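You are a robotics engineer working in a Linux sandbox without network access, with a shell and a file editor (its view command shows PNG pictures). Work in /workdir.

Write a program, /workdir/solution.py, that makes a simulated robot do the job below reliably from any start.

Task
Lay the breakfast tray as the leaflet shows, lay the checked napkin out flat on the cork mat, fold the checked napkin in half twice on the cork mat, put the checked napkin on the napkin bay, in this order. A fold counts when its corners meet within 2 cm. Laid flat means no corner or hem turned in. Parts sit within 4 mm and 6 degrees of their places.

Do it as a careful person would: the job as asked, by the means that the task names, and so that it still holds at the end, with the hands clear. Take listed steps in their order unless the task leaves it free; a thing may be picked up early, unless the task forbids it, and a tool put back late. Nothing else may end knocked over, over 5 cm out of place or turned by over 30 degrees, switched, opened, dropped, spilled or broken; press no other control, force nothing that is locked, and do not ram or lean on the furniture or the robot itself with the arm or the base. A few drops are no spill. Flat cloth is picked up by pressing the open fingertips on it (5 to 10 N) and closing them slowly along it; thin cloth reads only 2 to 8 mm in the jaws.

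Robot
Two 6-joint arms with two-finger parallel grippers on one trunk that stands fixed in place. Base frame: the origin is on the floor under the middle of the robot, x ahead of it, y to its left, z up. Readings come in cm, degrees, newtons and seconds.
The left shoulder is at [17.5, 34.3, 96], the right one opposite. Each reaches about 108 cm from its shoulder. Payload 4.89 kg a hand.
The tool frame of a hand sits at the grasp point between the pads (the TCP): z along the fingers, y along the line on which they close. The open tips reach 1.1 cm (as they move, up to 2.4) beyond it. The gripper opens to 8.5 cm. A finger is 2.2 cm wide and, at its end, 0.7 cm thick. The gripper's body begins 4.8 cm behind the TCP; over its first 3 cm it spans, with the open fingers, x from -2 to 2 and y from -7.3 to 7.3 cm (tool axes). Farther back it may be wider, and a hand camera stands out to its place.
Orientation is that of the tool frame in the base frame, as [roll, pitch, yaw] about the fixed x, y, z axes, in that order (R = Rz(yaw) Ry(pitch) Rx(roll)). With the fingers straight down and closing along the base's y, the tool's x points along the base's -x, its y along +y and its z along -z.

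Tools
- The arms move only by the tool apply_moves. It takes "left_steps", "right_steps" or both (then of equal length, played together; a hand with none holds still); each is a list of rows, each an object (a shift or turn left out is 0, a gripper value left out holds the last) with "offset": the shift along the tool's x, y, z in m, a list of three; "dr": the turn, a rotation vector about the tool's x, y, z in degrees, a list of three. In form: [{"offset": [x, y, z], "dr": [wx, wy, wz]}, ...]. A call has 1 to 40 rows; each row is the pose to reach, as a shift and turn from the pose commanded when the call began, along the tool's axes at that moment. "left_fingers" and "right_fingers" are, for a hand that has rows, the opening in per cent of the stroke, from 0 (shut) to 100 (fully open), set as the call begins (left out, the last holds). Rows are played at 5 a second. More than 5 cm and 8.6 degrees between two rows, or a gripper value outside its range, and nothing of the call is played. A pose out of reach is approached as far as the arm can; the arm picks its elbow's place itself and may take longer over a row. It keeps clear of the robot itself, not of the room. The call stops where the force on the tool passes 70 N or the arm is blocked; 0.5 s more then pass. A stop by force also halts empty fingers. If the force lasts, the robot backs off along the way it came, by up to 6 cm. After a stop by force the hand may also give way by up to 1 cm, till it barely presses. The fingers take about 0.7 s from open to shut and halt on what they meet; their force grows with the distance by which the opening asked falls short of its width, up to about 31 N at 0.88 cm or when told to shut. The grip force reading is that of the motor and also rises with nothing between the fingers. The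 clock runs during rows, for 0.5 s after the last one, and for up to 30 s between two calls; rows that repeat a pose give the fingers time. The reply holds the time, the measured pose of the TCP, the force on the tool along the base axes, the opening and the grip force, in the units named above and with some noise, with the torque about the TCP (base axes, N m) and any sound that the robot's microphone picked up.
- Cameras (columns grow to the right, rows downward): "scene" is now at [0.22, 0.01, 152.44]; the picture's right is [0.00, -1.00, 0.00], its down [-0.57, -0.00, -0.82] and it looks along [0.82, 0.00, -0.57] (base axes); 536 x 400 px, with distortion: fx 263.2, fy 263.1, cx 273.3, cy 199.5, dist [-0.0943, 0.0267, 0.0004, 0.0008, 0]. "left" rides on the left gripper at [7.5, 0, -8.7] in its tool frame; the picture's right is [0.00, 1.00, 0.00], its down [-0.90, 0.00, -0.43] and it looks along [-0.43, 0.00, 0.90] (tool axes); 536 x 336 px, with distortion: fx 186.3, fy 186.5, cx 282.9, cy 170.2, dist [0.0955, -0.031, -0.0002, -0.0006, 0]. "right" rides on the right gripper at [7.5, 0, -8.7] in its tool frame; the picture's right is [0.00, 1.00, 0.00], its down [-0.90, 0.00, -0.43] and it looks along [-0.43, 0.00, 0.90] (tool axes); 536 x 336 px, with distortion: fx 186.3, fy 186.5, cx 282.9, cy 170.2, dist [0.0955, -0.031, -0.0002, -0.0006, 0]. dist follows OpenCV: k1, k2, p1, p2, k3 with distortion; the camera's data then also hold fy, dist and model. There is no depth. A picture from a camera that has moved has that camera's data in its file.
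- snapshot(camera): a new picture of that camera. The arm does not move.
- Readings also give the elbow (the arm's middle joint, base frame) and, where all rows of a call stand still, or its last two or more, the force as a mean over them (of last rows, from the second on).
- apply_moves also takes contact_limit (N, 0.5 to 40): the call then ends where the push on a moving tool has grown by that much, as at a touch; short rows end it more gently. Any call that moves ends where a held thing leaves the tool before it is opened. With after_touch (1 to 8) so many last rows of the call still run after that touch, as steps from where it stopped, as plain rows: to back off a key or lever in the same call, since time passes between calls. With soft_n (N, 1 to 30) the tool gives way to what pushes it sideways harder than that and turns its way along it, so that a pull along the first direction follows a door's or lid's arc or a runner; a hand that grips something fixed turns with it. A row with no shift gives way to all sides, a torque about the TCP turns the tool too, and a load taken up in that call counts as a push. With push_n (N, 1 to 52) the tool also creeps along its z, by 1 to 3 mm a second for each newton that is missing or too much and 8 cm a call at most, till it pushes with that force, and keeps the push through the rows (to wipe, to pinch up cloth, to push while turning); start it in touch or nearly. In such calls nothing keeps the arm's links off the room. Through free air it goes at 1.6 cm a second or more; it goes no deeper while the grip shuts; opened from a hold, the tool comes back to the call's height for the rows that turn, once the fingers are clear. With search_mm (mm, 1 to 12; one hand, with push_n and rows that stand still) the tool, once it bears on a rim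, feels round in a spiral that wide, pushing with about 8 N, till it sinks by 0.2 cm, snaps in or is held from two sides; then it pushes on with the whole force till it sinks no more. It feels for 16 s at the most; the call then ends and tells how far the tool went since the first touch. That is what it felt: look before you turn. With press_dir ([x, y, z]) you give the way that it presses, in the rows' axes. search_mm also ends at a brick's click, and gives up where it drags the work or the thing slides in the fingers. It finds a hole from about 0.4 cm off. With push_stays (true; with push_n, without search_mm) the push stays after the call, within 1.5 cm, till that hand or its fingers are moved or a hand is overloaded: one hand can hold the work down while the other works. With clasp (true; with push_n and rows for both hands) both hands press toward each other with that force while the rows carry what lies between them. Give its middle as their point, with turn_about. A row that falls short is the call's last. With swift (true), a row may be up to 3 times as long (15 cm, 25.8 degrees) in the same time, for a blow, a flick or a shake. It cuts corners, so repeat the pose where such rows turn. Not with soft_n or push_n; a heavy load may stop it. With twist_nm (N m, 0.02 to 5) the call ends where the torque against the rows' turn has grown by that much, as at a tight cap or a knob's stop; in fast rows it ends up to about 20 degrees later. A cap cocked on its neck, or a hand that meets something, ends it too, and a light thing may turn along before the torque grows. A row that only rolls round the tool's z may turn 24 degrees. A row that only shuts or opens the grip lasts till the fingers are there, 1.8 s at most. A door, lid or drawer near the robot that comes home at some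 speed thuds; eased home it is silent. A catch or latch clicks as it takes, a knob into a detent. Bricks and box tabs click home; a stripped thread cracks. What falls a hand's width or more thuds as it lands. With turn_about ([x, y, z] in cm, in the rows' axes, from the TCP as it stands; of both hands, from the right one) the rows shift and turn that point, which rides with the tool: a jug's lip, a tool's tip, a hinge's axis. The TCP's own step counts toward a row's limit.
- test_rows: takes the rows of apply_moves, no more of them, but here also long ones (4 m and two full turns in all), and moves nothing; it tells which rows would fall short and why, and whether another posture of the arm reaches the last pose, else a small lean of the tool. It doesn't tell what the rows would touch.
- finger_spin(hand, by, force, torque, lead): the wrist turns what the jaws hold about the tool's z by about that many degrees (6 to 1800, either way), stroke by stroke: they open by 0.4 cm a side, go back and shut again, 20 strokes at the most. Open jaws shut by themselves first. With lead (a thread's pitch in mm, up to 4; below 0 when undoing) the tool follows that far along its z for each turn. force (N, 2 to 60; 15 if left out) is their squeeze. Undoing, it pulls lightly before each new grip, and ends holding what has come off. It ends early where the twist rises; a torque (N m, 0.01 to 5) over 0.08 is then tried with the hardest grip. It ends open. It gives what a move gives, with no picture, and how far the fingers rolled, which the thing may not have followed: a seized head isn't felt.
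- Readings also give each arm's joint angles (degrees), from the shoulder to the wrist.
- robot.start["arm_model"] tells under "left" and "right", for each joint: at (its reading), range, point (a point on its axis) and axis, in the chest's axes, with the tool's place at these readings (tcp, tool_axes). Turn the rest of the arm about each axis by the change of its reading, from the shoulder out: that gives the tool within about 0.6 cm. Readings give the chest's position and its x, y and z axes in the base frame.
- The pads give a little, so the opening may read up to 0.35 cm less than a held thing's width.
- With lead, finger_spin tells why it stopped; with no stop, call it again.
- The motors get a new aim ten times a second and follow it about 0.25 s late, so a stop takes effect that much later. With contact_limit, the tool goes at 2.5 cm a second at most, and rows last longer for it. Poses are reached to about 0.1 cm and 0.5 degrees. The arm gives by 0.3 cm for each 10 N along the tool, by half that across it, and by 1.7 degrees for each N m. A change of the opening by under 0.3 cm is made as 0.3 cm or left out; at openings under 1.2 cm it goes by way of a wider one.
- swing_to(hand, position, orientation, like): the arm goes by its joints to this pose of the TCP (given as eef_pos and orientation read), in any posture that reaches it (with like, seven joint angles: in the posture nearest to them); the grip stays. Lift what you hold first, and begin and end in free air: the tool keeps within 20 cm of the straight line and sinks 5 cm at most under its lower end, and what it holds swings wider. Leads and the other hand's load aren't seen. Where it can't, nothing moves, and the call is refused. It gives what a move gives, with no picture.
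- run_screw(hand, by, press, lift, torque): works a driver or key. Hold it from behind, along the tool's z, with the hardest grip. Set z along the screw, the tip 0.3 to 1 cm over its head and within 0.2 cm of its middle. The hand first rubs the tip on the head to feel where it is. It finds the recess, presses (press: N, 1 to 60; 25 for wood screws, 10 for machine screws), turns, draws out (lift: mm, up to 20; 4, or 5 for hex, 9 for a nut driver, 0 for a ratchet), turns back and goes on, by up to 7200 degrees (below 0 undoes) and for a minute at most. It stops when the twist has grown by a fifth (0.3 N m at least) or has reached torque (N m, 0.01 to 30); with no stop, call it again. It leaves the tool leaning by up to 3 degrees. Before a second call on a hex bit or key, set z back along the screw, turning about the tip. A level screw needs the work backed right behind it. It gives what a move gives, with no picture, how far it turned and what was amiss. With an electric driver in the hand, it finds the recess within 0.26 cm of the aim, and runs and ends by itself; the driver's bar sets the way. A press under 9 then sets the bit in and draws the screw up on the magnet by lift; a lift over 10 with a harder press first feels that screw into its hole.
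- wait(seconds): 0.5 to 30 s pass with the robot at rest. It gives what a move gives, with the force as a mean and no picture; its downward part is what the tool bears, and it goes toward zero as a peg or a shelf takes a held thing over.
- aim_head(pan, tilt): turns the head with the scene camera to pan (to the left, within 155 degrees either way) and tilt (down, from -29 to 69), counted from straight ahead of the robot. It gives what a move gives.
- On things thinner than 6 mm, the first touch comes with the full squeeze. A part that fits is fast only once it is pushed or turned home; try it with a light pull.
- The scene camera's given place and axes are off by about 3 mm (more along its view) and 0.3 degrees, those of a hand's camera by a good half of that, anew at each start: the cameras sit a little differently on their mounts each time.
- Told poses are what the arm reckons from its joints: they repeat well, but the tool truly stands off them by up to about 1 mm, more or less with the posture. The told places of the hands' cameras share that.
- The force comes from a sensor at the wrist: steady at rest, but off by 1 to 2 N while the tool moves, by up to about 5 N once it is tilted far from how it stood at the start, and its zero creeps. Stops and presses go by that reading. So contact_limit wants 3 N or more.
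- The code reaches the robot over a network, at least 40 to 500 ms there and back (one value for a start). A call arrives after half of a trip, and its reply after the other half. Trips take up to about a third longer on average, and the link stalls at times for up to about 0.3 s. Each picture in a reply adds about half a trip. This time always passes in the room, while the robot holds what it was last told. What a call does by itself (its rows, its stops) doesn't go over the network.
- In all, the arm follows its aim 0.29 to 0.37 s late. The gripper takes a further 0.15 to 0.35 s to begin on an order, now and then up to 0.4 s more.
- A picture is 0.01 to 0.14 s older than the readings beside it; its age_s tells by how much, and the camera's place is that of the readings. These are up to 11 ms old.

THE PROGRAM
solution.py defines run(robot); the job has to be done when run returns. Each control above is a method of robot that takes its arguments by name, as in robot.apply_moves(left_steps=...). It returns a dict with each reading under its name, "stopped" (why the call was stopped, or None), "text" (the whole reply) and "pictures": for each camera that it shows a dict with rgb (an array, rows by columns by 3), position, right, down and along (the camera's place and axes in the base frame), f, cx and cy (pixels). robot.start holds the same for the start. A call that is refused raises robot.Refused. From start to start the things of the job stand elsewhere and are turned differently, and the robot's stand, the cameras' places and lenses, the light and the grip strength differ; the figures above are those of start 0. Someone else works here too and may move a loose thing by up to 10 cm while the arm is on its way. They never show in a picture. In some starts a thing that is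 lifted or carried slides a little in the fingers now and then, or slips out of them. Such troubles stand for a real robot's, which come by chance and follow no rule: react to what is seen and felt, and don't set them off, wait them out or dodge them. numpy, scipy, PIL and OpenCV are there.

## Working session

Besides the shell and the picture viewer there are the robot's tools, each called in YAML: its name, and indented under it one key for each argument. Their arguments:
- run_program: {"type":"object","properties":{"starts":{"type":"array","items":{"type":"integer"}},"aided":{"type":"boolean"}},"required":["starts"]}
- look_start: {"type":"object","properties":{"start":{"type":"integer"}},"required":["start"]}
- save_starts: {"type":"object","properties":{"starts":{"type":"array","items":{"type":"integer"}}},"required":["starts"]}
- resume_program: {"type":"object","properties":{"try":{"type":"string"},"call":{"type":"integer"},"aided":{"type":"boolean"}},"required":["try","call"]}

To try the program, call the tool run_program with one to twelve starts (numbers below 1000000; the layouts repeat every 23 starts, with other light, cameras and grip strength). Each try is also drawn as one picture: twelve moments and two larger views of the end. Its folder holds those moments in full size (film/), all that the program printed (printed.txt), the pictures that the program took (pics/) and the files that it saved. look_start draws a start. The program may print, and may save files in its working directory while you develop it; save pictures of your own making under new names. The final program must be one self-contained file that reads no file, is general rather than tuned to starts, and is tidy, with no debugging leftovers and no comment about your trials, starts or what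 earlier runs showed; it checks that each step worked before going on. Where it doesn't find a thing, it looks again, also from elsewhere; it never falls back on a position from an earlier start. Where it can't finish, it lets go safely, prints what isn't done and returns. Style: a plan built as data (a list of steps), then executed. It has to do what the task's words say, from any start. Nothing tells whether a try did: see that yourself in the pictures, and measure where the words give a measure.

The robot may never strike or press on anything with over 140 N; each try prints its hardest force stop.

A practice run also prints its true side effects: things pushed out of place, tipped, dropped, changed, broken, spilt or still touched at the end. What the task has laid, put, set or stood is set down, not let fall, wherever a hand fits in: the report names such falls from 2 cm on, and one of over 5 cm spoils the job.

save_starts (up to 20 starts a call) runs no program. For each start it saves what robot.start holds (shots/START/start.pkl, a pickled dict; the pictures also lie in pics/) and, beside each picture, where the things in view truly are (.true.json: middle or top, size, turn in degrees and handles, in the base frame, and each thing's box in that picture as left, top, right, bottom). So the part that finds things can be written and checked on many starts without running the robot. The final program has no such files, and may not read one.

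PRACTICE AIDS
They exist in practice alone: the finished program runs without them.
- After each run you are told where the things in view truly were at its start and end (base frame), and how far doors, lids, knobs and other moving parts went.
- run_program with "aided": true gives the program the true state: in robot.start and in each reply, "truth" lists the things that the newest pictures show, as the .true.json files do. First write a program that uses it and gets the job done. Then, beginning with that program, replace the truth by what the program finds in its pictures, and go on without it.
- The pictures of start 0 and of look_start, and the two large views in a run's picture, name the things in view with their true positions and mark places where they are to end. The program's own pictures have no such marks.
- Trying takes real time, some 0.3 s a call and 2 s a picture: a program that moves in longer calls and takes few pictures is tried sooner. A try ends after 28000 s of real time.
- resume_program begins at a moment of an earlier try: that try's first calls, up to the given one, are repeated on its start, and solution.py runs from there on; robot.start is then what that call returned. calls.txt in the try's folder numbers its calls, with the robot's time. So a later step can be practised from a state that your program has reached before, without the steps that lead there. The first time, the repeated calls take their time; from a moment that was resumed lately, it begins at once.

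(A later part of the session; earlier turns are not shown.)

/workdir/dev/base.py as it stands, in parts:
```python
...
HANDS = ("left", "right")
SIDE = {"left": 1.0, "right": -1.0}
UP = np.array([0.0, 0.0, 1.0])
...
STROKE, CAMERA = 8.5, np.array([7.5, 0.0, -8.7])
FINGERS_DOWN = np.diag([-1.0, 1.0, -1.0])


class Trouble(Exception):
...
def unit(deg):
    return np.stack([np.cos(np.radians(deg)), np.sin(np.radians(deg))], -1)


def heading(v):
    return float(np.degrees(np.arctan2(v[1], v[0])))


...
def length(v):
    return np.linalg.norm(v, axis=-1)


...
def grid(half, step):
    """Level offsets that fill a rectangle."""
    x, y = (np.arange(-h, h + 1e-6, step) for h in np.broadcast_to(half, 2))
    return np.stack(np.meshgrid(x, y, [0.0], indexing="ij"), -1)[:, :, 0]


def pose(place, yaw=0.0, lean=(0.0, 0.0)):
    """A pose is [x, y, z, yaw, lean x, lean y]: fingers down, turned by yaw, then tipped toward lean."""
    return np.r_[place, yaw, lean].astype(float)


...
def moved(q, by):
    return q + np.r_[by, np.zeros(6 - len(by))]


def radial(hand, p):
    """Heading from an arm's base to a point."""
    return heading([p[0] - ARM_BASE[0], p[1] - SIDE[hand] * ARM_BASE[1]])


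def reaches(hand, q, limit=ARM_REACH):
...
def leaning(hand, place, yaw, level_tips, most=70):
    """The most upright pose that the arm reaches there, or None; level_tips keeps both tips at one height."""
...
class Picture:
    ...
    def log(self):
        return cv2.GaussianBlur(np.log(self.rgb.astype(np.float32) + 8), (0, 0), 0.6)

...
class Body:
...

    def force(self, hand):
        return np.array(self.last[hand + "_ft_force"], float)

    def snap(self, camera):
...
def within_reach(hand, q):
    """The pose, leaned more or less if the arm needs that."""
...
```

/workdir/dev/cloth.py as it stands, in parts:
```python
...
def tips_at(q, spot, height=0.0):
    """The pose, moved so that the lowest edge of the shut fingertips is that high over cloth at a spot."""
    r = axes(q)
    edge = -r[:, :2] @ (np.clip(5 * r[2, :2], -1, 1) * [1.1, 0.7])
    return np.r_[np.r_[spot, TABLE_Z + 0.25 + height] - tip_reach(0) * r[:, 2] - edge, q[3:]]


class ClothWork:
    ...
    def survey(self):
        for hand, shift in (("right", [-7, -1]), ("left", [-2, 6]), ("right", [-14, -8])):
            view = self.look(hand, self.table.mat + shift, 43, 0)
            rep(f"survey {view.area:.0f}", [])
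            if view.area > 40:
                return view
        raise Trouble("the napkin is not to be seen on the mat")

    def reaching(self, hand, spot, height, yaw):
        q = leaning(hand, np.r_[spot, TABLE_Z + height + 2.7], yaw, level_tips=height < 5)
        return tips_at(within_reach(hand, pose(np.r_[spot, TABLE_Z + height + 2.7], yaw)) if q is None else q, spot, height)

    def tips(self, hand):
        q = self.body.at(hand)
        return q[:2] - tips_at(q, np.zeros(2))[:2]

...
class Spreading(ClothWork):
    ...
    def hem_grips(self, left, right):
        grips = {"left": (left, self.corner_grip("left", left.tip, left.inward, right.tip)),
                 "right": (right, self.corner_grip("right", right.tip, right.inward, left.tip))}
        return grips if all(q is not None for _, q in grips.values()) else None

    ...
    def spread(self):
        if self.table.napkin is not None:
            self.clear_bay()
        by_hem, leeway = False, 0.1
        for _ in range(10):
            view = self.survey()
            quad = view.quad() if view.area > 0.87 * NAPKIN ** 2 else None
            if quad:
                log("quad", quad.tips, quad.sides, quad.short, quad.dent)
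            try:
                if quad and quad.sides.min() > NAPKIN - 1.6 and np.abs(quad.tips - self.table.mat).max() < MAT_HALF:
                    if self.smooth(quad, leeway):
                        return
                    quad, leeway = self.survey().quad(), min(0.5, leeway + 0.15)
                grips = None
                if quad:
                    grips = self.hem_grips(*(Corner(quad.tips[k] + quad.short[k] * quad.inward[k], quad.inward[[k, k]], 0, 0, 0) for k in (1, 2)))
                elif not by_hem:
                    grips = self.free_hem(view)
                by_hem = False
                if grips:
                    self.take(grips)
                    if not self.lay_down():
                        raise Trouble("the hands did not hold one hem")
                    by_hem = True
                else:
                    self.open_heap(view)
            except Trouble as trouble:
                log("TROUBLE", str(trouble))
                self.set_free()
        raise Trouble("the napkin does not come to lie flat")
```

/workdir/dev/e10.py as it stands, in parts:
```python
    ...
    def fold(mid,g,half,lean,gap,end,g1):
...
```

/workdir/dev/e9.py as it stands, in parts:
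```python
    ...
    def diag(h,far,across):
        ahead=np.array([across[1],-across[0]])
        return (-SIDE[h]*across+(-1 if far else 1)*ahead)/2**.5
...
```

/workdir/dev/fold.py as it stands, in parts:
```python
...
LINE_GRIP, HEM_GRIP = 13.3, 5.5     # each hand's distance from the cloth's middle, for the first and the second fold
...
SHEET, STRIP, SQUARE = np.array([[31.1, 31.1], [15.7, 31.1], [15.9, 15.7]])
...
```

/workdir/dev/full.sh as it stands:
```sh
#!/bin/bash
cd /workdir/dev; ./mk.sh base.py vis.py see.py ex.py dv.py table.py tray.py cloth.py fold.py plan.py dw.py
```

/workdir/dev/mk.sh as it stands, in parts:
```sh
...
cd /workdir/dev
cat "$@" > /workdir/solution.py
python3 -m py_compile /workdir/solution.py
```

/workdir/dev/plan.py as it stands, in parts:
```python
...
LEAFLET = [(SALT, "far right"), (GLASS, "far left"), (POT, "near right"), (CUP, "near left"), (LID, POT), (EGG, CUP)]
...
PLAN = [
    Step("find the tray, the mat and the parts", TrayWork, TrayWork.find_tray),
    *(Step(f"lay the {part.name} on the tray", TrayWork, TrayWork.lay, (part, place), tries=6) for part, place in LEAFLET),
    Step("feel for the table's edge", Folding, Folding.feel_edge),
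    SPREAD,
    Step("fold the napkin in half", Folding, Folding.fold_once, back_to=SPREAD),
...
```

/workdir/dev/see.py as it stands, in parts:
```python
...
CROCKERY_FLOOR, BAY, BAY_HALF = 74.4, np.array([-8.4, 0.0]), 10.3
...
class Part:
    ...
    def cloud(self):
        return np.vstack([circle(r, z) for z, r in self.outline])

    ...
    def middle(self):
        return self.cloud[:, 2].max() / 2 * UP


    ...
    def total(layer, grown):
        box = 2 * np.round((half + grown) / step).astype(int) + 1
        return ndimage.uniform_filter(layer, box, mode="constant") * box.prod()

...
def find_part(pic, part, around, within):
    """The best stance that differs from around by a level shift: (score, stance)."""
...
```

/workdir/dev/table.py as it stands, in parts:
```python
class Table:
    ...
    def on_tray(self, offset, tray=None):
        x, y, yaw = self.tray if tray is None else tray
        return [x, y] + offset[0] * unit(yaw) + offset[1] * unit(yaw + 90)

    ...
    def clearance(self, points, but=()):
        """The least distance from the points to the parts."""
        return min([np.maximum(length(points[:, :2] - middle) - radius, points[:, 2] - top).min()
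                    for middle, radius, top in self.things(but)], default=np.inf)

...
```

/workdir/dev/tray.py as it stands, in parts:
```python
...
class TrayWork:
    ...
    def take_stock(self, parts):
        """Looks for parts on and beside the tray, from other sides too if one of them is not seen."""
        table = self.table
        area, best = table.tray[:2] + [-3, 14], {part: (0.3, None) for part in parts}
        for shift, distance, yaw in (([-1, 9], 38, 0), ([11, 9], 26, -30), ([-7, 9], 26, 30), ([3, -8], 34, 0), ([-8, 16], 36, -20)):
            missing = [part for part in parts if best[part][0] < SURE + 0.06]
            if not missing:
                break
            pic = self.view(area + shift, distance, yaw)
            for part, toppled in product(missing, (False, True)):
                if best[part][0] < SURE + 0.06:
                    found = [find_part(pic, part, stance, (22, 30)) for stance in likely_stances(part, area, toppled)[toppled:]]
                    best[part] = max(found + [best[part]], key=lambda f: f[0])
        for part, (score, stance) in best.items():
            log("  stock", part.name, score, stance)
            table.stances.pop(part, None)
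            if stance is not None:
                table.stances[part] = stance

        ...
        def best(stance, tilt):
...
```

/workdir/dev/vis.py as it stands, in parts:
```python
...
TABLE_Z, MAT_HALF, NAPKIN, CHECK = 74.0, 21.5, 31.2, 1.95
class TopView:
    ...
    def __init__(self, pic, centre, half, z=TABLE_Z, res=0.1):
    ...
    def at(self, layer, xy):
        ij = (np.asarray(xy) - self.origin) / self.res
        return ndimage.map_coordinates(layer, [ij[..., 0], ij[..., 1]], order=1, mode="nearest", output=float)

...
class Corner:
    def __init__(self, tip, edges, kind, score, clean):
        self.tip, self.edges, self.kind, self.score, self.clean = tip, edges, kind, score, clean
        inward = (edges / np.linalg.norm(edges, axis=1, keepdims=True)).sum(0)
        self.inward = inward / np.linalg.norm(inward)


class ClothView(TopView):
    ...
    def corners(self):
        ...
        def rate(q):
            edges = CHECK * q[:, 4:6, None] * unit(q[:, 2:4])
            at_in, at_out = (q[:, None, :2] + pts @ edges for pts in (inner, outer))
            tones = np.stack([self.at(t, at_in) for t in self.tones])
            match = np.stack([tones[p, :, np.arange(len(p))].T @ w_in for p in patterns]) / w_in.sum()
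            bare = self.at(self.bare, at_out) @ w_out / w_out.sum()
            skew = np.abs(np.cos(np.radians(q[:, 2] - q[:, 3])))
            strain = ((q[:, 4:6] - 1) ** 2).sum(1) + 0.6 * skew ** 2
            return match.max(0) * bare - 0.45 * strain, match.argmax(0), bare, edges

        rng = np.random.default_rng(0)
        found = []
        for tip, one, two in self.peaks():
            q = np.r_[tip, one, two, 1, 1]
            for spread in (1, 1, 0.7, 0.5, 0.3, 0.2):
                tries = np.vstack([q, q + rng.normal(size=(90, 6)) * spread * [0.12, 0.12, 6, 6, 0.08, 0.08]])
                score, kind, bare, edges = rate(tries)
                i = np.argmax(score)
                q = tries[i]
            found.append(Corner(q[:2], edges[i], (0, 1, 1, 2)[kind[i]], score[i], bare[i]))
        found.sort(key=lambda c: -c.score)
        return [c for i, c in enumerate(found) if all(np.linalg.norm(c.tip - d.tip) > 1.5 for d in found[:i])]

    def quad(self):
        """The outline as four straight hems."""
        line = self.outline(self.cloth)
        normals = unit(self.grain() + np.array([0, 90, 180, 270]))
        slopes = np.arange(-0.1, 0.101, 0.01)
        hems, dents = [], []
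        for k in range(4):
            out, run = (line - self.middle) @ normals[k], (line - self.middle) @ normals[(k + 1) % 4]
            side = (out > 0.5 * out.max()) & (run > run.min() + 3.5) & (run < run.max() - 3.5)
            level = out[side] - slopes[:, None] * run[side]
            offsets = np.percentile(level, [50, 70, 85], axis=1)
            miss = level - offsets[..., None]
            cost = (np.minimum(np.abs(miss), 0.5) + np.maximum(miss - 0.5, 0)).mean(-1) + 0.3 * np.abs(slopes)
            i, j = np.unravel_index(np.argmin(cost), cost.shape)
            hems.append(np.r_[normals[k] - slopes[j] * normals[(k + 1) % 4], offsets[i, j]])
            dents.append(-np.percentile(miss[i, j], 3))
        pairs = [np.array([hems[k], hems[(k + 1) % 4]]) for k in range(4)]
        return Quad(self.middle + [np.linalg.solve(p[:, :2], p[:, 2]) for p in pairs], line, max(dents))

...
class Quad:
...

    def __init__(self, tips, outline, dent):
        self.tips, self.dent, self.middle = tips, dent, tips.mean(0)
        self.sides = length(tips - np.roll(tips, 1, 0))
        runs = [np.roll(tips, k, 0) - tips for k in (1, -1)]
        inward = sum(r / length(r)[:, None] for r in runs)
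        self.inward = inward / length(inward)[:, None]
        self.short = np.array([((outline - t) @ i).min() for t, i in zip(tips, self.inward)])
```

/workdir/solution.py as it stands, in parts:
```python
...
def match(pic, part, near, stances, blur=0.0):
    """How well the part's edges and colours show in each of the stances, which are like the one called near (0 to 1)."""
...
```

```bash
cd /workdir/dev; python3 - <<'E'
import re
def sub(f,a,b):
    s=open(f).read(); assert s.count(a)==1,(f,a,s.count(a)); open(f,'w').write(s.replace(a,b))
sub('base.py','FINGERS_DOWN = np.diag([-1.0, 1.0, -1.0])\n','FINGERS_DOWN = np.diag([-1.0, 1.0, -1.0])\nPATIENCE = 1800.0       # seconds after which nothing is tried anew\n')
sub('base.py','''    def force(self, hand):
        return np.array(self.last[hand + "_ft_force"], float)
''','''    def has_time(self):
        return self.last["t"] < PATIENCE
''')
sub('cloth.py','''        for _ in range(10):
            view = self.survey()''','''        while self.body.has_time():
            view = self.survey()''')
sub('cloth.py','''            if quad:
                log("quad", quad.tips, quad.sides, quad.short, quad.dent)
''','''            log("quad", *((quad.tips, quad.sides, quad.short) if quad else ()))
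''')
sub('cloth.py','''                log("TROUBLE", str(trouble))
''','''                print(f"laying the napkin out anew: {trouble}")
                log("TROUBLE", str(trouble))
''')
sub('vis.py','hems, dents = [], []\n        for k in range(4):','hems = []\n        for k in range(4):')
sub('vis.py','            dents.append(-np.percentile(miss[i, j], 3))\n','')
sub('vis.py',', line, max(dents))',', line)')
sub('vis.py','''    def __init__(self, tips, outline, dent):
        self.tips, self.dent, self.middle = tips, dent, tips.mean(0)''','''    def __init__(self, tips, outline):
        self.tips, self.middle = tips, tips.mean(0)''')
E
grep -n "\.force(\|\.clean\|\.light\|\.rgb\|\.dent" base.py vis.py see.py table.py tray.py cloth.py fold.py plan.py; python3 -c "import pyflakes; print('pyflakes')"; python3 -c "import pylint" ; grep -h "DONE check\|DONE lay the boiled\|DONE lay the napkin" ../runs/050_*/log.txt | cut -c1-60 | sort -k4
```

```text
base.py:127:        self.rgb = np.ascontiguousarray(data["rgb"], np.uint8)
base.py:133:        self.free = np.zeros(self.rgb.shape[:2], np.uint8)
base.py:162:        return cv2.GaussianBlur(np.log(self.rgb.astype(np.float32) + 8), (0, 0), 0.6)
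vis.py:16:        self.rgb = cv2.remap(pic.rgb, px[..., 0], px[..., 1], cv2.INTER_LINEAR)
vis.py:18:        log = np.log(cv2.GaussianBlur(self.rgb.astype(np.float32), (0, 0), 0.1 / res) + 5)
vis.py:19:        self.red, self.yellow, self.light = log[..., 0] - log[..., 1], log[..., 1] - log[..., 2], log.mean(-1)
vis.py:35:        self.tip, self.edges, self.kind, self.score, self.clean = tip, edges, kind, score, clean
vis.py:54:        self.light -= np.median(whole.light[cork])
[531.1 c253] DONE check the napkin in the bay:  [[68.7,31.0,
[893.0 c435] DONE check the napkin in the bay:  [[68.7,35.5,
[541.4 c257] DONE check the napkin in the bay:  [[68.8,35.3,
[641.4 c283] DONE check the napkin in the bay:  [[68.9,30.4,
[571.2 c235] DONE check the napkin in the bay:  [[68.9,40.4,
[661.0 c312] DONE check the napkin in the bay:  [[69.0,35.2,
[529.7 c268] DONE check the napkin in the bay:  [[69.1,25.7,
[641.0 c303] DONE check the napkin in the bay:  [[69.1,45.8,
[578.3 c290] DONE check the napkin in the bay:  [[69.2,31.0,
[602.2 c293] DONE check the napkin in the bay:  [[73.5,30.3,
[490.6 c246] DONE check the napkin in the bay:  [[73.5,30.9,
[182.2 c93] DONE lay the boiled egg on the tray:  [[73.4,-9.
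[209.1 c104] DONE lay the boiled egg on the tray:  [[76.6,2.
[215.8 c93] DONE lay the boiled egg on the tray:  [[77.6,4.3
[176.2 c93] DONE lay the boiled egg on the tray:  [[77.8,-16
[328.6 c162] DONE lay the boiled egg on the tray:  [[78.1,8.
[595.5 c291] DONE lay the boiled egg on the tray:  [[78.2,2.
[178.7 c93] DONE lay the boiled egg on the tray:  [[78.8,-13
[184.1 c93] DONE lay the boiled egg on the tray:  [[79.6,-5.
[279.3 c138] DONE lay the boiled egg on the tray:  [[80.8,-7
[198.9 c99] DONE lay the boiled egg on the tray:  [[81.8,-8.
[186.5 c93] DONE lay the boiled egg on the tray:  [[84.1,-10
[200.1 c93] DONE lay the boiled egg on the tray:  [[84.8,-6.
[325.4 c167] DONE lay the napkin out flat:  [[104.1,-27.7,75
[363.5 c176] DONE lay the napkin out flat:  [[67.8,3.4,74.1]
[435.6 c214] DONE lay the napkin out flat:  [[71.3,-0.5,74.1
[362.9 c189] DONE lay the napkin out flat:  [[97.2,-35.3,74.
[465.7 c206] DONE lay the napkin out flat:  [[97.6,-30.0,74.
[736.8 c358] DONE lay the napkin out flat:  [[97.8,-24.6,74.
[381.0 c158] DONE lay the napkin out flat:  [[98.2,-18.8,75.
[373.3 c180] DONE lay the napkin out flat:  [[98.2,-25.4,74.
[473.7 c226] DONE lay the napkin out flat:  [[98.4,-14.9,74.
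[487.4 c227] DONE lay the napkin out flat:  [[99.0,-24.8,74.
[415.9 c213] DONE lay the napkin out flat:  [[99.5,1.2,74.9]Traceback (most recent call last):
  File "<string>", line 1, in <module>
    import pyflakes; print('pyflakes')
    ^^^^^^^^^^^^^^^
ModuleNotFoundError: No module named 'pyflakes'
Traceback (most recent call last):
  File "<string>", line 1, in <module>
    import pylint
ModuleNotFoundError: No module named 'pylint'
```

```bash
cd /workdir/dev; python3 - <<'E'
def sub(f,a,b):
    s=open(f).read(); assert s.count(a)==1,(f,a,s.count(a)); open(f,'w').write(s.replace(a,b))
sub('vis.py','''        self.rgb = cv2.remap(pic.rgb, px[..., 0], px[..., 1], cv2.INTER_LINEAR)
''','''        self.rgb = cv2.remap(pic.rgb, px[..., 0], px[..., 1], cv2.INTER_LINEAR)
''')
sub('vis.py','self.red, self.yellow, self.light = log[..., 0] - log[..., 1], log[..., 1] - log[..., 2], log.mean(-1)','self.red, self.yellow = log[..., 0] - log[..., 1], log[..., 1] - log[..., 2]')
sub('vis.py','        self.light -= np.median(whole.light[cork])\n','')
sub('vis.py','''    def __init__(self, tip, edges, kind, score, clean):
        self.tip, self.edges, self.kind, self.score, self.clean = tip, edges, kind, score, clean
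''','''    """A corner of the napkin; kind tells the tone of its check (0 white, 1 pink, 2 red), so neighbours differ by one."""

    def __init__(self, tip, edges, kind=0, score=0.0):
        self.tip, self.edges, self.kind, self.score = tip, edges, kind, score
''')
sub('vis.py','match.argmax(0), bare, edges','match.argmax(0), edges')
sub('vis.py','score, kind, bare, edges = rate(tries)','score, kind, edges = rate(tries)')
sub('vis.py',', score[i], bare[i]))',', score[i]))')
sub('cloth.py','''                    grips = self.hem_grips(*(Corner(quad.tips[k] + quad.short[k] * quad.inward[k], quad.inward[[k, k]], 0, 0, 0) for k in (1, 2)))
''','''                    grips = self.hem_grips(quad.corner(1), quad.corner(2))
''')
s=open('vis.py').read().rstrip('\n')+'''

    def corner(self, k):
        return Corner(self.tips[k] + self.short[k] * self.inward[k], self.inward[[k, k]])
'''
open('vis.py','w').write(s)
E
cat > fin.py <<'E'
import re,ast,collections,py_compile
src=''.join(open(f'/workdir/dev/{m}.py').read() for m in 'base vis see table tray cloth fold plan'.split())
out=[l for l in src.split('\n') if not re.match(r'\s*(log|rep|shots|dev_setup)\(|\s*index = dev_first',l)]
s='\n'.join(out).rstrip('\n')+'\n'
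s=re.sub(r'\n{4,}','\n\n\n',s)
open('/workdir/solution.py','w').write(s)
py_compile.compile('/workdir/solution.py',doraise=True)
t=ast.parse(s)
loads=collections.Counter(); stores=collections.Counter()
for n in ast.walk(t):
    if isinstance(n,ast.Name): (loads if isinstance(n.ctx,ast.Load) else stores)[n.id]+=1
    elif isinstance(n,ast.Attribute): (loads if isinstance(n.ctx,ast.Load) else stores)[n.attr]+=1
    elif isinstance(n,(ast.FunctionDef,ast.ClassDef)): stores[n.name]+=1
    elif isinstance(n,ast.arg): stores[n.arg]+=1
    elif isinstance(n,ast.alias): stores[(n.asname or n.name)]+=1
print('unused',[k for k in stores if not loads[k]])
import builtins
names={n.id for n in ast.walk(t) if isinstance(n,ast.Name) and isinstance(n.ctx,ast.Load)}
hs={n.name for n in ast.walk(t) if isinstance(n,ast.ExceptHandler)}
print('undefined',[k for k in names if k not in stores and k not in hs and not hasattr(builtins,k)])
for f in ast.walk(t):
    if isinstance(f,ast.FunctionDef):
        st={n.id for n in ast.walk(f) if isinstance(n,ast.Name) and isinstance(n.ctx,ast.Store)}|{a.arg for a in f.args.args}
        ld={n.id for n in ast.walk(f) if isinstance(n,ast.Name) and isinstance(n.ctx,ast.Load)}
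        if st-ld-{'_','self'}: print('local unused',f.name,st-ld-{'_','self'})
L=s.split('\n'); print(len(L),'lines; over 120:',sum(len(l)>120 for l in L),'over 130:',sum(len(l)>130 for l in L))
E
python3 fin.py; awk 'length>130{print FILENAME": "FNR": "length}' ../solution.py; head -20 ../solution.py
```

```text
unused ['_']
undefined []
local unused take_stock {'score'}
1667 lines; over 120: 45 over 130: 9
../solution.py: 588: 138
../solution.py: 591: 135
../solution.py: 861: 133
../solution.py: 1107: 132
../solution.py: 1218: 132
../solution.py: 1399: 140
../solution.py: 1471: 131
../solution.py: 1500: 140
../solution.py: 1597: 136
from dataclasses import dataclass
from functools import cached_property
from itertools import product

import numpy as np
import cv2
from scipy import ndimage, optimize
from scipy.spatial.transform import Rotation as Rot

# Lengths are in cm, angles in degrees, places in the base frame.
HANDS = ("left", "right")
SIDE = {"left": 1.0, "right": -1.0}
UP = np.array([0.0, 0.0, 1.0])
ARM_BASE, ARM_OFFSET, WRIST_LINK, HAND_LINK, ARM_REACH = np.array([6.0, 42.0, 96.0]), 13.4, 10.0, 24.2, 80.3
UPPER_ARM, FOREARM = 42.5, 39.2
STROKE, CAMERA = 8.5, np.array([7.5, 0.0, -8.7])
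FINGERS_DOWN = np.diag([-1.0, 1.0, -1.0])
PATIENCE = 1800.0       # seconds after which nothing is tried anew
```

```bash
cd /workdir/dev; awk 'length>120{print FNR": "length": "$0}' ../solution.py
```

```text
67: 129:     return (Rot.from_rotvec([q[5], -q[4], 0], degrees=True) * Rot.from_euler("z", q[3], degrees=True)).as_matrix() @ FINGERS_DOWN
329: 121:     """A corner of the napkin; kind tells the tone of its check (0 white, 1 pink, 2 red), so neighbours differ by one."""
462: 122:         """Where the cloth stays short of its hems near a corner: (depth, place on the hem, way inward), the tip first."""
472: 122:             spot = tip + np.linalg.solve(unit(np.array([way, across])), [np.percentile(depth[side], 25) + CHECK - 0.2, 7])
566: 123:     return Rot.from_rotvec(np.c_[flat[:, 3:], 0 * flat[:, 0]], degrees=True).as_matrix().reshape(*stances.shape[:-1], 3, 3)
588: 138:         return (total(layer, outer) - total(layer, inner)) / (total(np.ones_like(layer), outer) - total(np.ones_like(layer), inner)).max()
591: 135:         places = np.r_[around[:2], TABLE_Z + 0.3] + grid(half + within + 3, step) @ Rot.from_euler("z", -yaw, degrees=True).as_matrix()
615: 130:         fit = optimize.least_squares(lambda c: length(rim - c[:2]) - c[2], np.r_[middle[:2], radius], loss="cauchy", f_scale=0.06)
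648: 121:     """How well the part's edges and colours show in each of the stances, which are like the one called near (0 to 1)."""
679: 130:         stances.append(np.r_[spot[:2] - part.middle[2] * unit(way), CROCKERY_FLOOR + part.cloud[:, 0].max(), 90 * unit(way + 90)])
697: 123:     """The part's stance near a spot, on a tray or as high as its seat, from pictures of several sides: (score, stance)."""
746: 121:         return min(np.maximum(beside, points[:, 2] - TRAY_RIM).min(), body[:, 2].min() - TABLE_Z, self.clearance(points))
772: 121:         self.load = None    # the part in the fingers, its points in the tool's frame, and the pose at which it was taken
837: 122:                     sightings.append((well, seen, onto @ np.hstack([r, np.cross(r.T, ray).T]), weight * 20 / length(ray)))
861: 133:         for shift, distance, yaw in (([-1, 9], 38, 0), ([11, 9], 26, -30), ([-7, 9], 26, 30), ([3, -8], 34, 0), ([-8, 16], 36, -20)):
868: 128:                     found = [find_part(pic, part, stance, (22, 30)) for stance in likely_stances(part, area, toppled)[toppled:]]
897: 127:                     options.append((room - abs(q[3] - radial("left", q)) / 150 - (length(q[4:]) / 30) ** 2 / 2 - 6 * level, q))
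901: 127:         pairs = [(best(table.stances[part], tilt), best(seat, tilt), tilt) for tilt in range(-most * (most > 40), most + 1, 4)]
965: 127:         way = next((way for _, way in sorted(options, key=lambda o: o[0]) if all(reaches("left", q) for q in way[5:-5])), None)
986: 127:             body.move({"left": [moved(body.at("left"), (first - high + 0.7) * UP), moved(put, [*nudge, first + 0.7])]}, rest=2)
1091: 124:         return tips_at(within_reach(hand, pose(np.r_[spot, TABLE_Z + height + 2.7], yaw)) if q is None else q, spot, height)
1104: 126:         body.move({h: [moved(q, 3.5 * UP), moved(q, low)] for h, q in poses.items()}, {h: gap for h in poses}, step=3, rest=1)
1107: 132:             body.go({h: moved(body.at(h), slack * unit(heading(poses[other(h)] - poses[h]))) for h in poses}, step=0.5, push_n=push)
1129: 124:             body.move({hand: [self.reaching(hand, p, z, radial(hand, spot)) for p, z in ((spot - [20, 0], 22), (spot, 1))]})
1154: 125:         """Looks at the corners from close by and pinches them; grips maps a hand to its (corner, pose). Returns a corner."""
1191: 126:             return {h: self.reaching(h, centre + SIDE[h] * width / 2 * across, height, yaws[h] + share * (final[h] - yaws[h]))
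1218: 132:         body.move({"left": self.parked("left"), "right": within_reach("right", moved(body.at("right"), 12 * UP))}, {"left": STROKE})
1220: 128:         body.move({"right": [within_reach("right", pose(p, max(45 + turn, radial("right", p) - 172))) for p in places]}, step=4)
1248: 122:         """Draws the napkin out by a corner, then lays it down by that corner and by the next one, or its widest point."""
1259: 128:             aside = (line - held) @ leftward - 10 * ((reach < min(26, reach.max() - 6)) | (line[:, 0] < self.table.mat[0] - 20))
1286: 129:                 if a.score + b.score > 1.55 and NAPKIN - 3 < length(hem) < NAPKIN + 1.5 and askew < 15 and hem[1] > 0.4 * NAPKIN:
1291: 123:         """Strokes outward just over the cloth with the shut fingertips, which turns a flap back; False if out of reach."""
1298: 124:                 poses = [tips_at(pose(np.zeros(3), yaw, tilt * unit(way + turn)), place + s * inward, z) for s, z in stroke]
1301: 121:                         cost = tilt + roll % 180 / 4 + abs(yaw - way) / 15 + 0.1 * length(self.body.at(hand)[:2] - place)
1399: 140:             q = tips_at(pose(np.zeros(3), way - 90 * SIDE[hand], lean * unit(way) - inward * outward), centre + LINE_GRIP * outward, height)
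1419: 121:     return {h: hem_pose(h, centre + SIDE[h] * HEM_GRIP * unit(way + 90), height, dip, way, -12 * SIDE[h]) for h in HANDS}
1442: 126:     """A single layer is pinched off the mat. Several layers are taken by their faces where they overhang the table's edge."""
1471: 131:                 if excess.max() < 1.6 and (excess + [0, short_by, 0, short_by]).min() > -1.6 and quad.short.max() < 2.4 + short_by:
1500: 140:             line_poses(middle + s * (front - middle), hang + z, way * (1 - s)) for s, z in ((0.1, 1), (0.4, 3), (0.7, 3), (1, 3))]), step=3)
1531: 129:         """Slides the near hem that far over the edge; returns where its middle would be if it did not droop, and its heading."""
1570: 124:         """Takes the strip's near end, draws the other end onto the mat over the edge, and brings the first back over it."""
1576: 126:             body.move(together([both_at_hem(origin + s * unit(way), z, dip, way) for s, z, dip in points]), step=step, rest=2)
1597: 136:         hanging = [(edge, 4, 25, -20), (edge + [5, -3], 14, 60, -45), (edge + [10, -2], 22.5, 85, -45), (end + 20 * out, 22.5, 85, -45)]
1607: 129:         if quad is None or abs(np.median(quad.sides) - SQUARE.mean()) > 2 or length(quad.middle - self.table.on_tray(BAY)) > 3.5:
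1627: 123:     *(Step(f"lay the {part.name} on the tray", TrayWork, TrayWork.lay, (part, place), tries=6) for part, place in LEAFLET),
```

```bash
cd /workdir/dev; cp ../solution.py /tmp/before.py; python3 - <<'E'
import glob
F='base.py vis.py see.py table.py tray.py cloth.py fold.py plan.py'.split()
def sub(a,b):
    hits=[f for f in F if a in open(f).read()]
    assert len(hits)==1,(a,hits)
    s=open(hits[0]).read(); assert s.count(a)==1,a; open(hits[0],'w').write(s.replace(a,b))
def brk(a,indent):
    """break at the marker ¶"""
    sub(a.replace('¶',' ').replace('§',''),a.replace('¶','\n'+' '*indent).replace('§','\n'+' '*indent))
brk('return (Rot.from_rotvec([q[5], -q[4], 0], degrees=True)¶* Rot.from_euler("z"',12)
sub('"""A corner of the napkin; kind tells the tone of its check (0 white, 1 pink, 2 red), so neighbours differ by one."""','"""A corner of the napkin; kind is the tone of its check (0 white, 1 pink, 2 red): neighbours differ by one."""')
sub('"""Where the cloth stays short of its hems near a corner: (depth, place on the hem, way inward), the tip first."""','"""Where the cloth stays short of its hems near a corner: (depth, place, way inward), the tip first."""')
brk('spot = tip + np.linalg.solve(unit(np.array([way, across])),¶[np.percentile',41)
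brk('return Rot.from_rotvec(np.c_[flat[:, 3:], 0 * flat[:, 0]], degrees=True).as_matrix().reshape(§*stances.shape',8)
brk('(total(layer, outer) - total(layer, inner)) / (§total(np.ones_like(layer), outer)',12)
brk('grid(half + within + 3, step) @ Rot.from_euler(§"z", -yaw',12)
brk('np.r_[middle[:2], radius],¶loss="cauchy"',37)
sub('"""How well the part\'s edges and colours show in each of the stances, which are like the one called near (0 to 1)."""','"""How well the part\'s edges and colours show in each of the stances, which are much like near (0 to 1)."""')
brk('CROCKERY_FLOOR + part.cloud[:, 0].max(),¶90 * unit(way + 90)])',29)
sub('"""The part\'s stance near a spot, on a tray or as high as its seat, from pictures of several sides: (score, stance)."""','"""The part\'s stance near a spot, on a tray or as high as its seat, from several pictures: (score, stance)."""')
brk('body[:, 2].min() - TABLE_Z,¶self.clearance(points))',19)
sub('# the part in the fingers, its points in the tool\'s frame, and the pose at which it was taken','# the part in the fingers, its points in the tool\'s frame, the pose where it was taken')
brk('np.cross(r.T, ray).T]),¶weight * 20',38)
brk('([-7, 9], 26, 30),¶([3, -8], 34, 0)',37)
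brk('found = [find_part(pic, part, stance, (22, 30))¶for stance in likely',29)
brk('options.append((room - abs(q[3] - radial("left", q)) / 150 - (length(q[4:]) / 30) ** 2 / 2¶- 6 * level, q))',36)
brk('best(seat, tilt), tilt)¶for tilt in range(-most',17)
brk('sorted(options, key=lambda o: o[0])¶if all(reaches("left", q)',20)
brk('(first - high + 0.7) * UP),¶moved(put, [*nudge',32)
brk('TABLE_Z + height + 2.7], yaw)) if q is None else q,¶spot, height)',23)
brk('{h: gap for h in poses},¶step=3, rest=1)',18)
brk('poses[h]))) for h in poses},¶step=0.5, push_n=push)',20)
brk('radial(hand, spot))¶for p, z in ((spot - [20, 0]',30)
sub('"""Looks at the corners from close by and pinches them; grips maps a hand to its (corner, pose). Returns a corner."""','"""Looks at corners from close by and pinches them; grips maps a hand to (corner, pose). Returns a corner."""')
brk('width / 2 * across, height,¶yaws[h] + share',37)
brk('12 * UP))},¶{"left": STROKE})',18)
brk('radial("right", p) - 172)))¶for p in places]',29)
sub('"""Draws the napkin out by a corner, then lays it down by that corner and by the next one, or its widest point."""','"""Draws the napkin out by a corner, then lays it down by that corner and the next, or its widest point."""')
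brk('((reach < min(26, reach.max() - 6))¶| (line[:, 0]',53)
sub('''if a.score + b.score > 1.55 and NAPKIN - 3 < length(hem) < NAPKIN + 1.5 and askew < 15 and hem[1] > 0.4 * NAPKIN:''','''if (a.score + b.score > 1.55 and NAPKIN - 3 < length(hem) < NAPKIN + 1.5
                        and askew < 15 and hem[1] > 0.4 * NAPKIN):''')
sub('"""Strokes outward just over the cloth with the shut fingertips, which turns a flap back; False if out of reach."""','"""Strokes outward just over the cloth with the shut fingertips, to turn a flap back; False if out of reach."""')
brk('place + s * inward, z)¶for s, z in stroke]',25)
sub('cost = tilt + roll % 180 / 4 + abs(yaw - way) / 15 + 0.1 * length(self.body.at(hand)[:2] - place)','cost = (tilt + roll % 180 / 4 + abs(yaw - way) / 15\n                                + 0.1 * length(self.body.at(hand)[:2] - place))')
brk('- inward * outward),¶centre + LINE_GRIP * outward',24)
brk('way, -12 * SIDE[h])¶for h in HANDS}',12)
sub('"""A single layer is pinched off the mat. Several layers are taken by their faces where they overhang the table\'s edge."""','"""One layer is pinched off the mat; several are taken by their faces where they overhang the table\'s edge."""')
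sub('if excess.max() < 1.6 and (excess + [0, short_by, 0, short_by]).min() > -1.6 and quad.short.max() < 2.4 + short_by:','if (excess.max() < 1.6 and (excess + [0, short_by, 0, short_by]).min() > -1.6\n                        and quad.short.max() < 2.4 + short_by):')
brk('hang + z, way * (1 - s))¶for s, z in ((0.1, 1)',12)
sub('"""Slides the near hem that far over the edge; returns where its middle would be if it did not droop, and its heading."""','"""Slides the near hem that far over the edge; returns its middle, as if it did not droop, and its heading."""')
sub('"""Takes the strip\'s near end, draws the other end onto the mat over the edge, and brings the first back over it."""','"""Takes the strip\'s near end, draws the other onto the mat over the edge, and brings the first back over it."""')
brk('for s, z, dip in points]),¶step=step, rest=2)',22)
brk('(edge + [5, -3], 14, 60, -45),¶(edge + [10, -2]',19)
sub('if quad is None or abs(np.median(quad.sides) - SQUARE.mean()) > 2 or length(quad.middle - self.table.on_tray(BAY)) > 3.5:','if (quad is None or abs(np.median(quad.sides) - SQUARE.mean()) > 2\n                or length(quad.middle - self.table.on_tray(BAY)) > 3.5):')
brk('(part, place), tries=6)¶for part, place in LEAFLET)',6)
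E
python3 fin.py; awk 'length>120{print FNR": "length": "$0}' ../solution.py; python3 - <<'E'
import ast
def d(f):
    t=ast.parse(open(f).read())
    for n in ast.walk(t):
        if isinstance(n,(ast.FunctionDef,ast.ClassDef)) and ast.get_docstring(n): n.body[0].value.value=''
    return ast.dump(t)
print(d('/tmp/before.py')==d('/workdir/solution.py'))
E
```

```text
unused ['_']
undefined []
local unused take_stock {'score'}
1701 lines; over 120: 0 over 130: 0
True
```

```bash
cd /workdir/dev; python3 - <<'E'
F='base.py vis.py see.py table.py tray.py cloth.py fold.py plan.py'.split()
def sub(a,b):
    hits=[f for f in F if a in open(f).read()]
    assert len(hits)==1,(a,hits)
    s=open(hits[0]).read(); assert s.count(a)==1,a; open(hits[0],'w').write(s.replace(a,b))
sub('''    return (Rot.from_rotvec([q[5], -q[4], 0], degrees=True)
            * Rot.from_euler("z", q[3], degrees=True)).as_matrix() @ FINGERS_DOWN''','''    turn = Rot.from_rotvec([q[5], -q[4], 0], degrees=True) * Rot.from_euler("z", q[3], degrees=True)
    return turn.as_matrix() @ FINGERS_DOWN''')
sub('''    return Rot.from_rotvec(np.c_[flat[:, 3:], 0 * flat[:, 0]], degrees=True).as_matrix().reshape(
        *stances.shape[:-1], 3, 3)''','''    turns = Rot.from_rotvec(np.c_[flat[:, 3:], 0 * flat[:, 0]], degrees=True)
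    return turns.as_matrix().reshape(*stances.shape[:-1], 3, 3)''')
sub('''        return (total(layer, outer) - total(layer, inner)) / (
            total(np.ones_like(layer), outer) - total(np.ones_like(layer), inner)).max()''','''        ones = np.ones_like(layer)
        return (total(layer, outer) - total(layer, inner)) / (total(ones, outer) - total(ones, inner)).max()''')
sub('''        places = np.r_[around[:2], TABLE_Z + 0.3] + grid(half + within + 3, step) @ Rot.from_euler(
            "z", -yaw, degrees=True).as_matrix()''','''        turn = Rot.from_euler("z", -yaw, degrees=True).as_matrix()
        places = np.r_[around[:2], TABLE_Z + 0.3] + grid(half + within + 3, step) @ turn''')
sub('''        q = leaning(hand, np.r_[spot, TABLE_Z + height + 2.7], yaw, level_tips=height < 5)
        return tips_at(within_reach(hand, pose(np.r_[spot, TABLE_Z + height + 2.7], yaw)) if q is None else q,
                       spot, height)''','''        place = np.r_[spot, TABLE_Z + height + 2.7]
        q = leaning(hand, place, yaw, level_tips=height < 5)
        return tips_at(within_reach(hand, pose(place, yaw)) if q is None else q, spot, height)''')
sub('''                    options.append((room - abs(q[3] - radial("left", q)) / 150 - (length(q[4:]) / 30) ** 2 / 2
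                                    - 6 * level, q))''','''                    strain = abs(q[3] - radial("left", q)) / 150 + (length(q[4:]) / 30) ** 2 / 2
                    options.append((room - strain - 6 * level, q))''')
sub('''            aside = (line - held) @ leftward - 10 * ((reach < min(26, reach.max() - 6))
                                                     | (line[:, 0] < self.table.mat[0] - 20))''','''            unfit = (reach < min(26, reach.max() - 6)) | (line[:, 0] < self.table.mat[0] - 20)
            aside = (line - held) @ leftward - 10 * unfit''')
sub('''        for part, (score, stance) in best.items():
            log("  stock", part.name, score, stance)''','''        for part, (_, stance) in best.items():
            log("  stock", part.name, _, stance)''')
s=open('base.py').read()
open('base.py','w').write('''"""Lays the breakfast tray, spreads the checked napkin on the cork mat, folds it twice and puts it in the napkin bay.

Lengths are in cm, angles in degrees, places in the base frame. The job itself is the list PLAN at the end.
"""
'''+s.replace('# Lengths are in cm, angles in degrees, places in the base frame.\n',''))
E
python3 fin.py; ./full.sh
```

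```text
unused ['_']
undefined []
1704 lines; over 120: 0 over 130: 0
```

```bash
cd /workdir/dev; ls ../runs | grep ^050 | sed 's/050_start//' | tr '\n' ' '; echo; python3 rel.py 050 $(ls ../runs | grep ^050_ | sed 's/050_start//'); cat rel.py
```

```text
259 261 262 263 264 265 267 268 269 271 274 275 
259 FLAT c214 z 0.1,0.1,0.8,1.1 STRIP 0.1,0.0 z0.2,0.1 -0.1,-0.1 z0.1,0.7 
   SQUARE 1.0/1.2 -0.6,0.0,0.0 | 0.4,0.1,0.7 | 0.3,0.1,0.6 | -0.0,-0.3,0.8 
   END 1.2/1.3 -0.6,0.1,0.0 | 0.6,-0.2,0.3 | 0.4,0.1,0.2 | -0.3,0.1,0.7
261 FLAT c206 z 0.5,0.1,1.2,0.1 STRIP -0.2,-0.9 z0.1,0.7 0.2,-0.4 z0.3,0.1 
   SQUARE 0.8/1.0 -0.4,0.1,0.8 | 0.1,0.1,0.5 | -0.2,-0.4,0.0 | 0.3,0.2,0.6 
   END 1.1/1.1 -0.3,0.0,0.5 | -0.2,0.1,0.5 | -0.2,-0.1,0.0 | 0.8,0.0,0.4
262 FLAT c358 z 0.1,0.1,1.2,0.7 STRIP 0.2,-0.6 z0.1,0.1 -1.5,-0.4 z0.1,0.3 
   SQUARE 2.5/2.6 -0.8,-0.9,0.2 | 0.9,1.0,0.9 | 0.3,0.6,0.0 | -0.3,-0.6,0.2 
   END 1.8/2.1 -0.7,-0.8,0.2 | 0.5,0.5,1.4 | 0.0,1.0,0.0 | 0.2,-0.6,0.2
263 FLAT c227 z 0.2,0.2,0.6,1.4 STRIP 0.0,-0.1 z0.7,0.6 -0.1,-0.7 z0.8,0.3 
   SQUARE 1.1/1.3 -0.3,-0.4,1.0 | -0.1,-0.4,1.0 | 0.1,0.1,0.0 | 0.2,0.6,0.3 
   END 1.3/1.4 -0.3,-0.6,0.5 | 0.4,-0.5,0.7 | -0.1,0.5,0.0 | -0.1,0.7,0.2
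264 FLAT c176 z 0.1,0.1,0.4,0.4 STRIP 0.1,0.0 z0.2,0.1 0.2,-0.2 z0.7,0.9 
   SQUARE 1.2/1.4 0.1,0.1,0.0 | -0.3,-0.2,0.8 | -0.4,-0.1,0.7 | 0.7,0.3,0.0 
   END 1.0/1.1 -0.2,0.4,0.0 | 0.2,-0.5,0.5 | -0.2,-0.3,0.5 | 0.3,0.4,0.1
265 FLAT c213 z 0.8,0.1,1.0,0.9 STRIP 0.3,-0.5 z0.9,0.1 0.7,-1.0 z0.4,0.1 
   SQUARE 0.8/1.2 0.0,0.3,0.5 | -0.2,0.0,0.5 | -0.4,-0.2,0.9 | 0.5,-0.2,0.0 
   END 0.7/0.9 -0.2,0.3,0.4 | 0.0,-0.2,0.4 | 0.0,-0.4,0.7 | 0.2,0.2,0.0
267
268 FLAT c167 z 0.1,1.4,1.3,1.2 STRIP -0.3,-0.5 z0.1,1.6 0.3,-0.2 z0.5,0.1 
   SQUARE 0.8/1.4 -0.5,0.2,0.3 | 0.2,0.4,0.5 | 0.0,-0.2,0.0 | 0.2,-0.2,1.4 
   END 1.2/1.6 -0.5,0.2,0.4 | 0.0,0.3,0.4 | -0.2,-0.2,0.0 | 0.6,-0.3,1.4
269 FLAT c180 z 0.1,1.1,1.0,0.4 STRIP -0.3,-0.5 z0.1,1.2 -1.8,-0.5 z0.1,0.2 
   SQUARE 2.3/2.5 -0.7,-0.7,0.0 | 0.7,1.1,0.9 | 0.1,0.6,0.1 | -0.2,-0.9,1.0 
   END 2.3/2.4 -0.7,-0.8,0.1 | 0.5,1.1,0.9 | -0.2,0.8,0.0 | 0.3,-1.2,1.1
271 FLAT c226 z 0.1,0.1,0.8,0.1 STRIP 0.1,-0.1 z0.1,0.1 0.0,0.0 z0.1,0.8 
   SQUARE 0.5/0.9 -0.2,0.0,0.6 | 0.2,0.0,0.5 | 0.2,0.0,0.0 | -0.2,0.0,0.7 
   END 0.5/0.7 -0.1,-0.1,0.5 | 0.0,0.1,0.5 | 0.0,0.2,0.0 | 0.0,-0.3,0.5
274 FLAT c189 z 0.1,0.2,0.8,0.1 STRIP 0.2,-0.3 z0.1,0.3 0.9,-1.4 z0.7,1.2 
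   SQUARE 1.6/1.7 -0.5,-0.0,0.7 | -0.0,0.1,1.3 | -0.4,0.4,0.0 | 1.0,-0.3,0.0 
   END 1.7/1.7 -0.3,-0.2,0.6 | 0.4,-0.1,0.9 | -0.8,0.7,0.0 | 0.6,-0.2,0.0
275 FLAT c158 z 0.1,0.1,1.4,1.2 STRIP -0.6,-0.1 z0.1,0.2 0.1,-0.1 z0.4,0.1 
   SQUARE 0.7/0.9 -0.2,0.0,0.5 | 0.1,0.4,0.6 | -0.3,-0.1,0.0 | 0.2,-0.3,0.5 
   END 1.1/1.1 -0.1,-0.1,0.4 | -0.1,0.4,0.5 | -0.4,0.0,0.0 | 0.6,-0.4,0.4
"""rel.py run starts...: corners relative to their mean at the tagged lines"""
import sys,re,json,numpy as np
for s in sys.argv[2:]:
    out=[]
    for l in open(f'/workdir/runs/{sys.argv[1]}_start{s}/log.txt'):
        m=re.match(r'\[\S+ c(\d+)\] (variant.*|DONE lay the napkin|STRIP|SQUARE|END|IRONED)',l)
        if not m: continue
        if m.group(2).startswith('variant'): out.append(m.group(2)[8:]); continue
        c=np.array(json.loads(re.findall(r'\[\[.*\]\]',l)[-1])); tag=m.group(2)
        f=lambda v:','.join(f'{x:.1f}' for x in v)
        if tag.startswith('DONE'): out.append(f'FLAT c{m.group(1)} z '+f(c[np.argsort(c[:,0]),2]-74))
        elif tag=='STRIP':
            c=c[np.argsort(c[:,1])]; out.append('STRIP '+' '.join(f(c[k,:2]-c[k+1,:2])+' z'+f(c[k:k+2,2]-74) for k in (0,2)))
        else:
            d=c[:,None]-c[None]; out.append(f'\n   {tag} {np.linalg.norm(d[...,:2],axis=-1).max():.1f}/{np.linalg.norm(d,axis=-1).max():.1f} '+' | '.join(f(x) for x in c-np.r_[c.mean(0)[:2],c[:,2].min()]))
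    print(s,*out)
```

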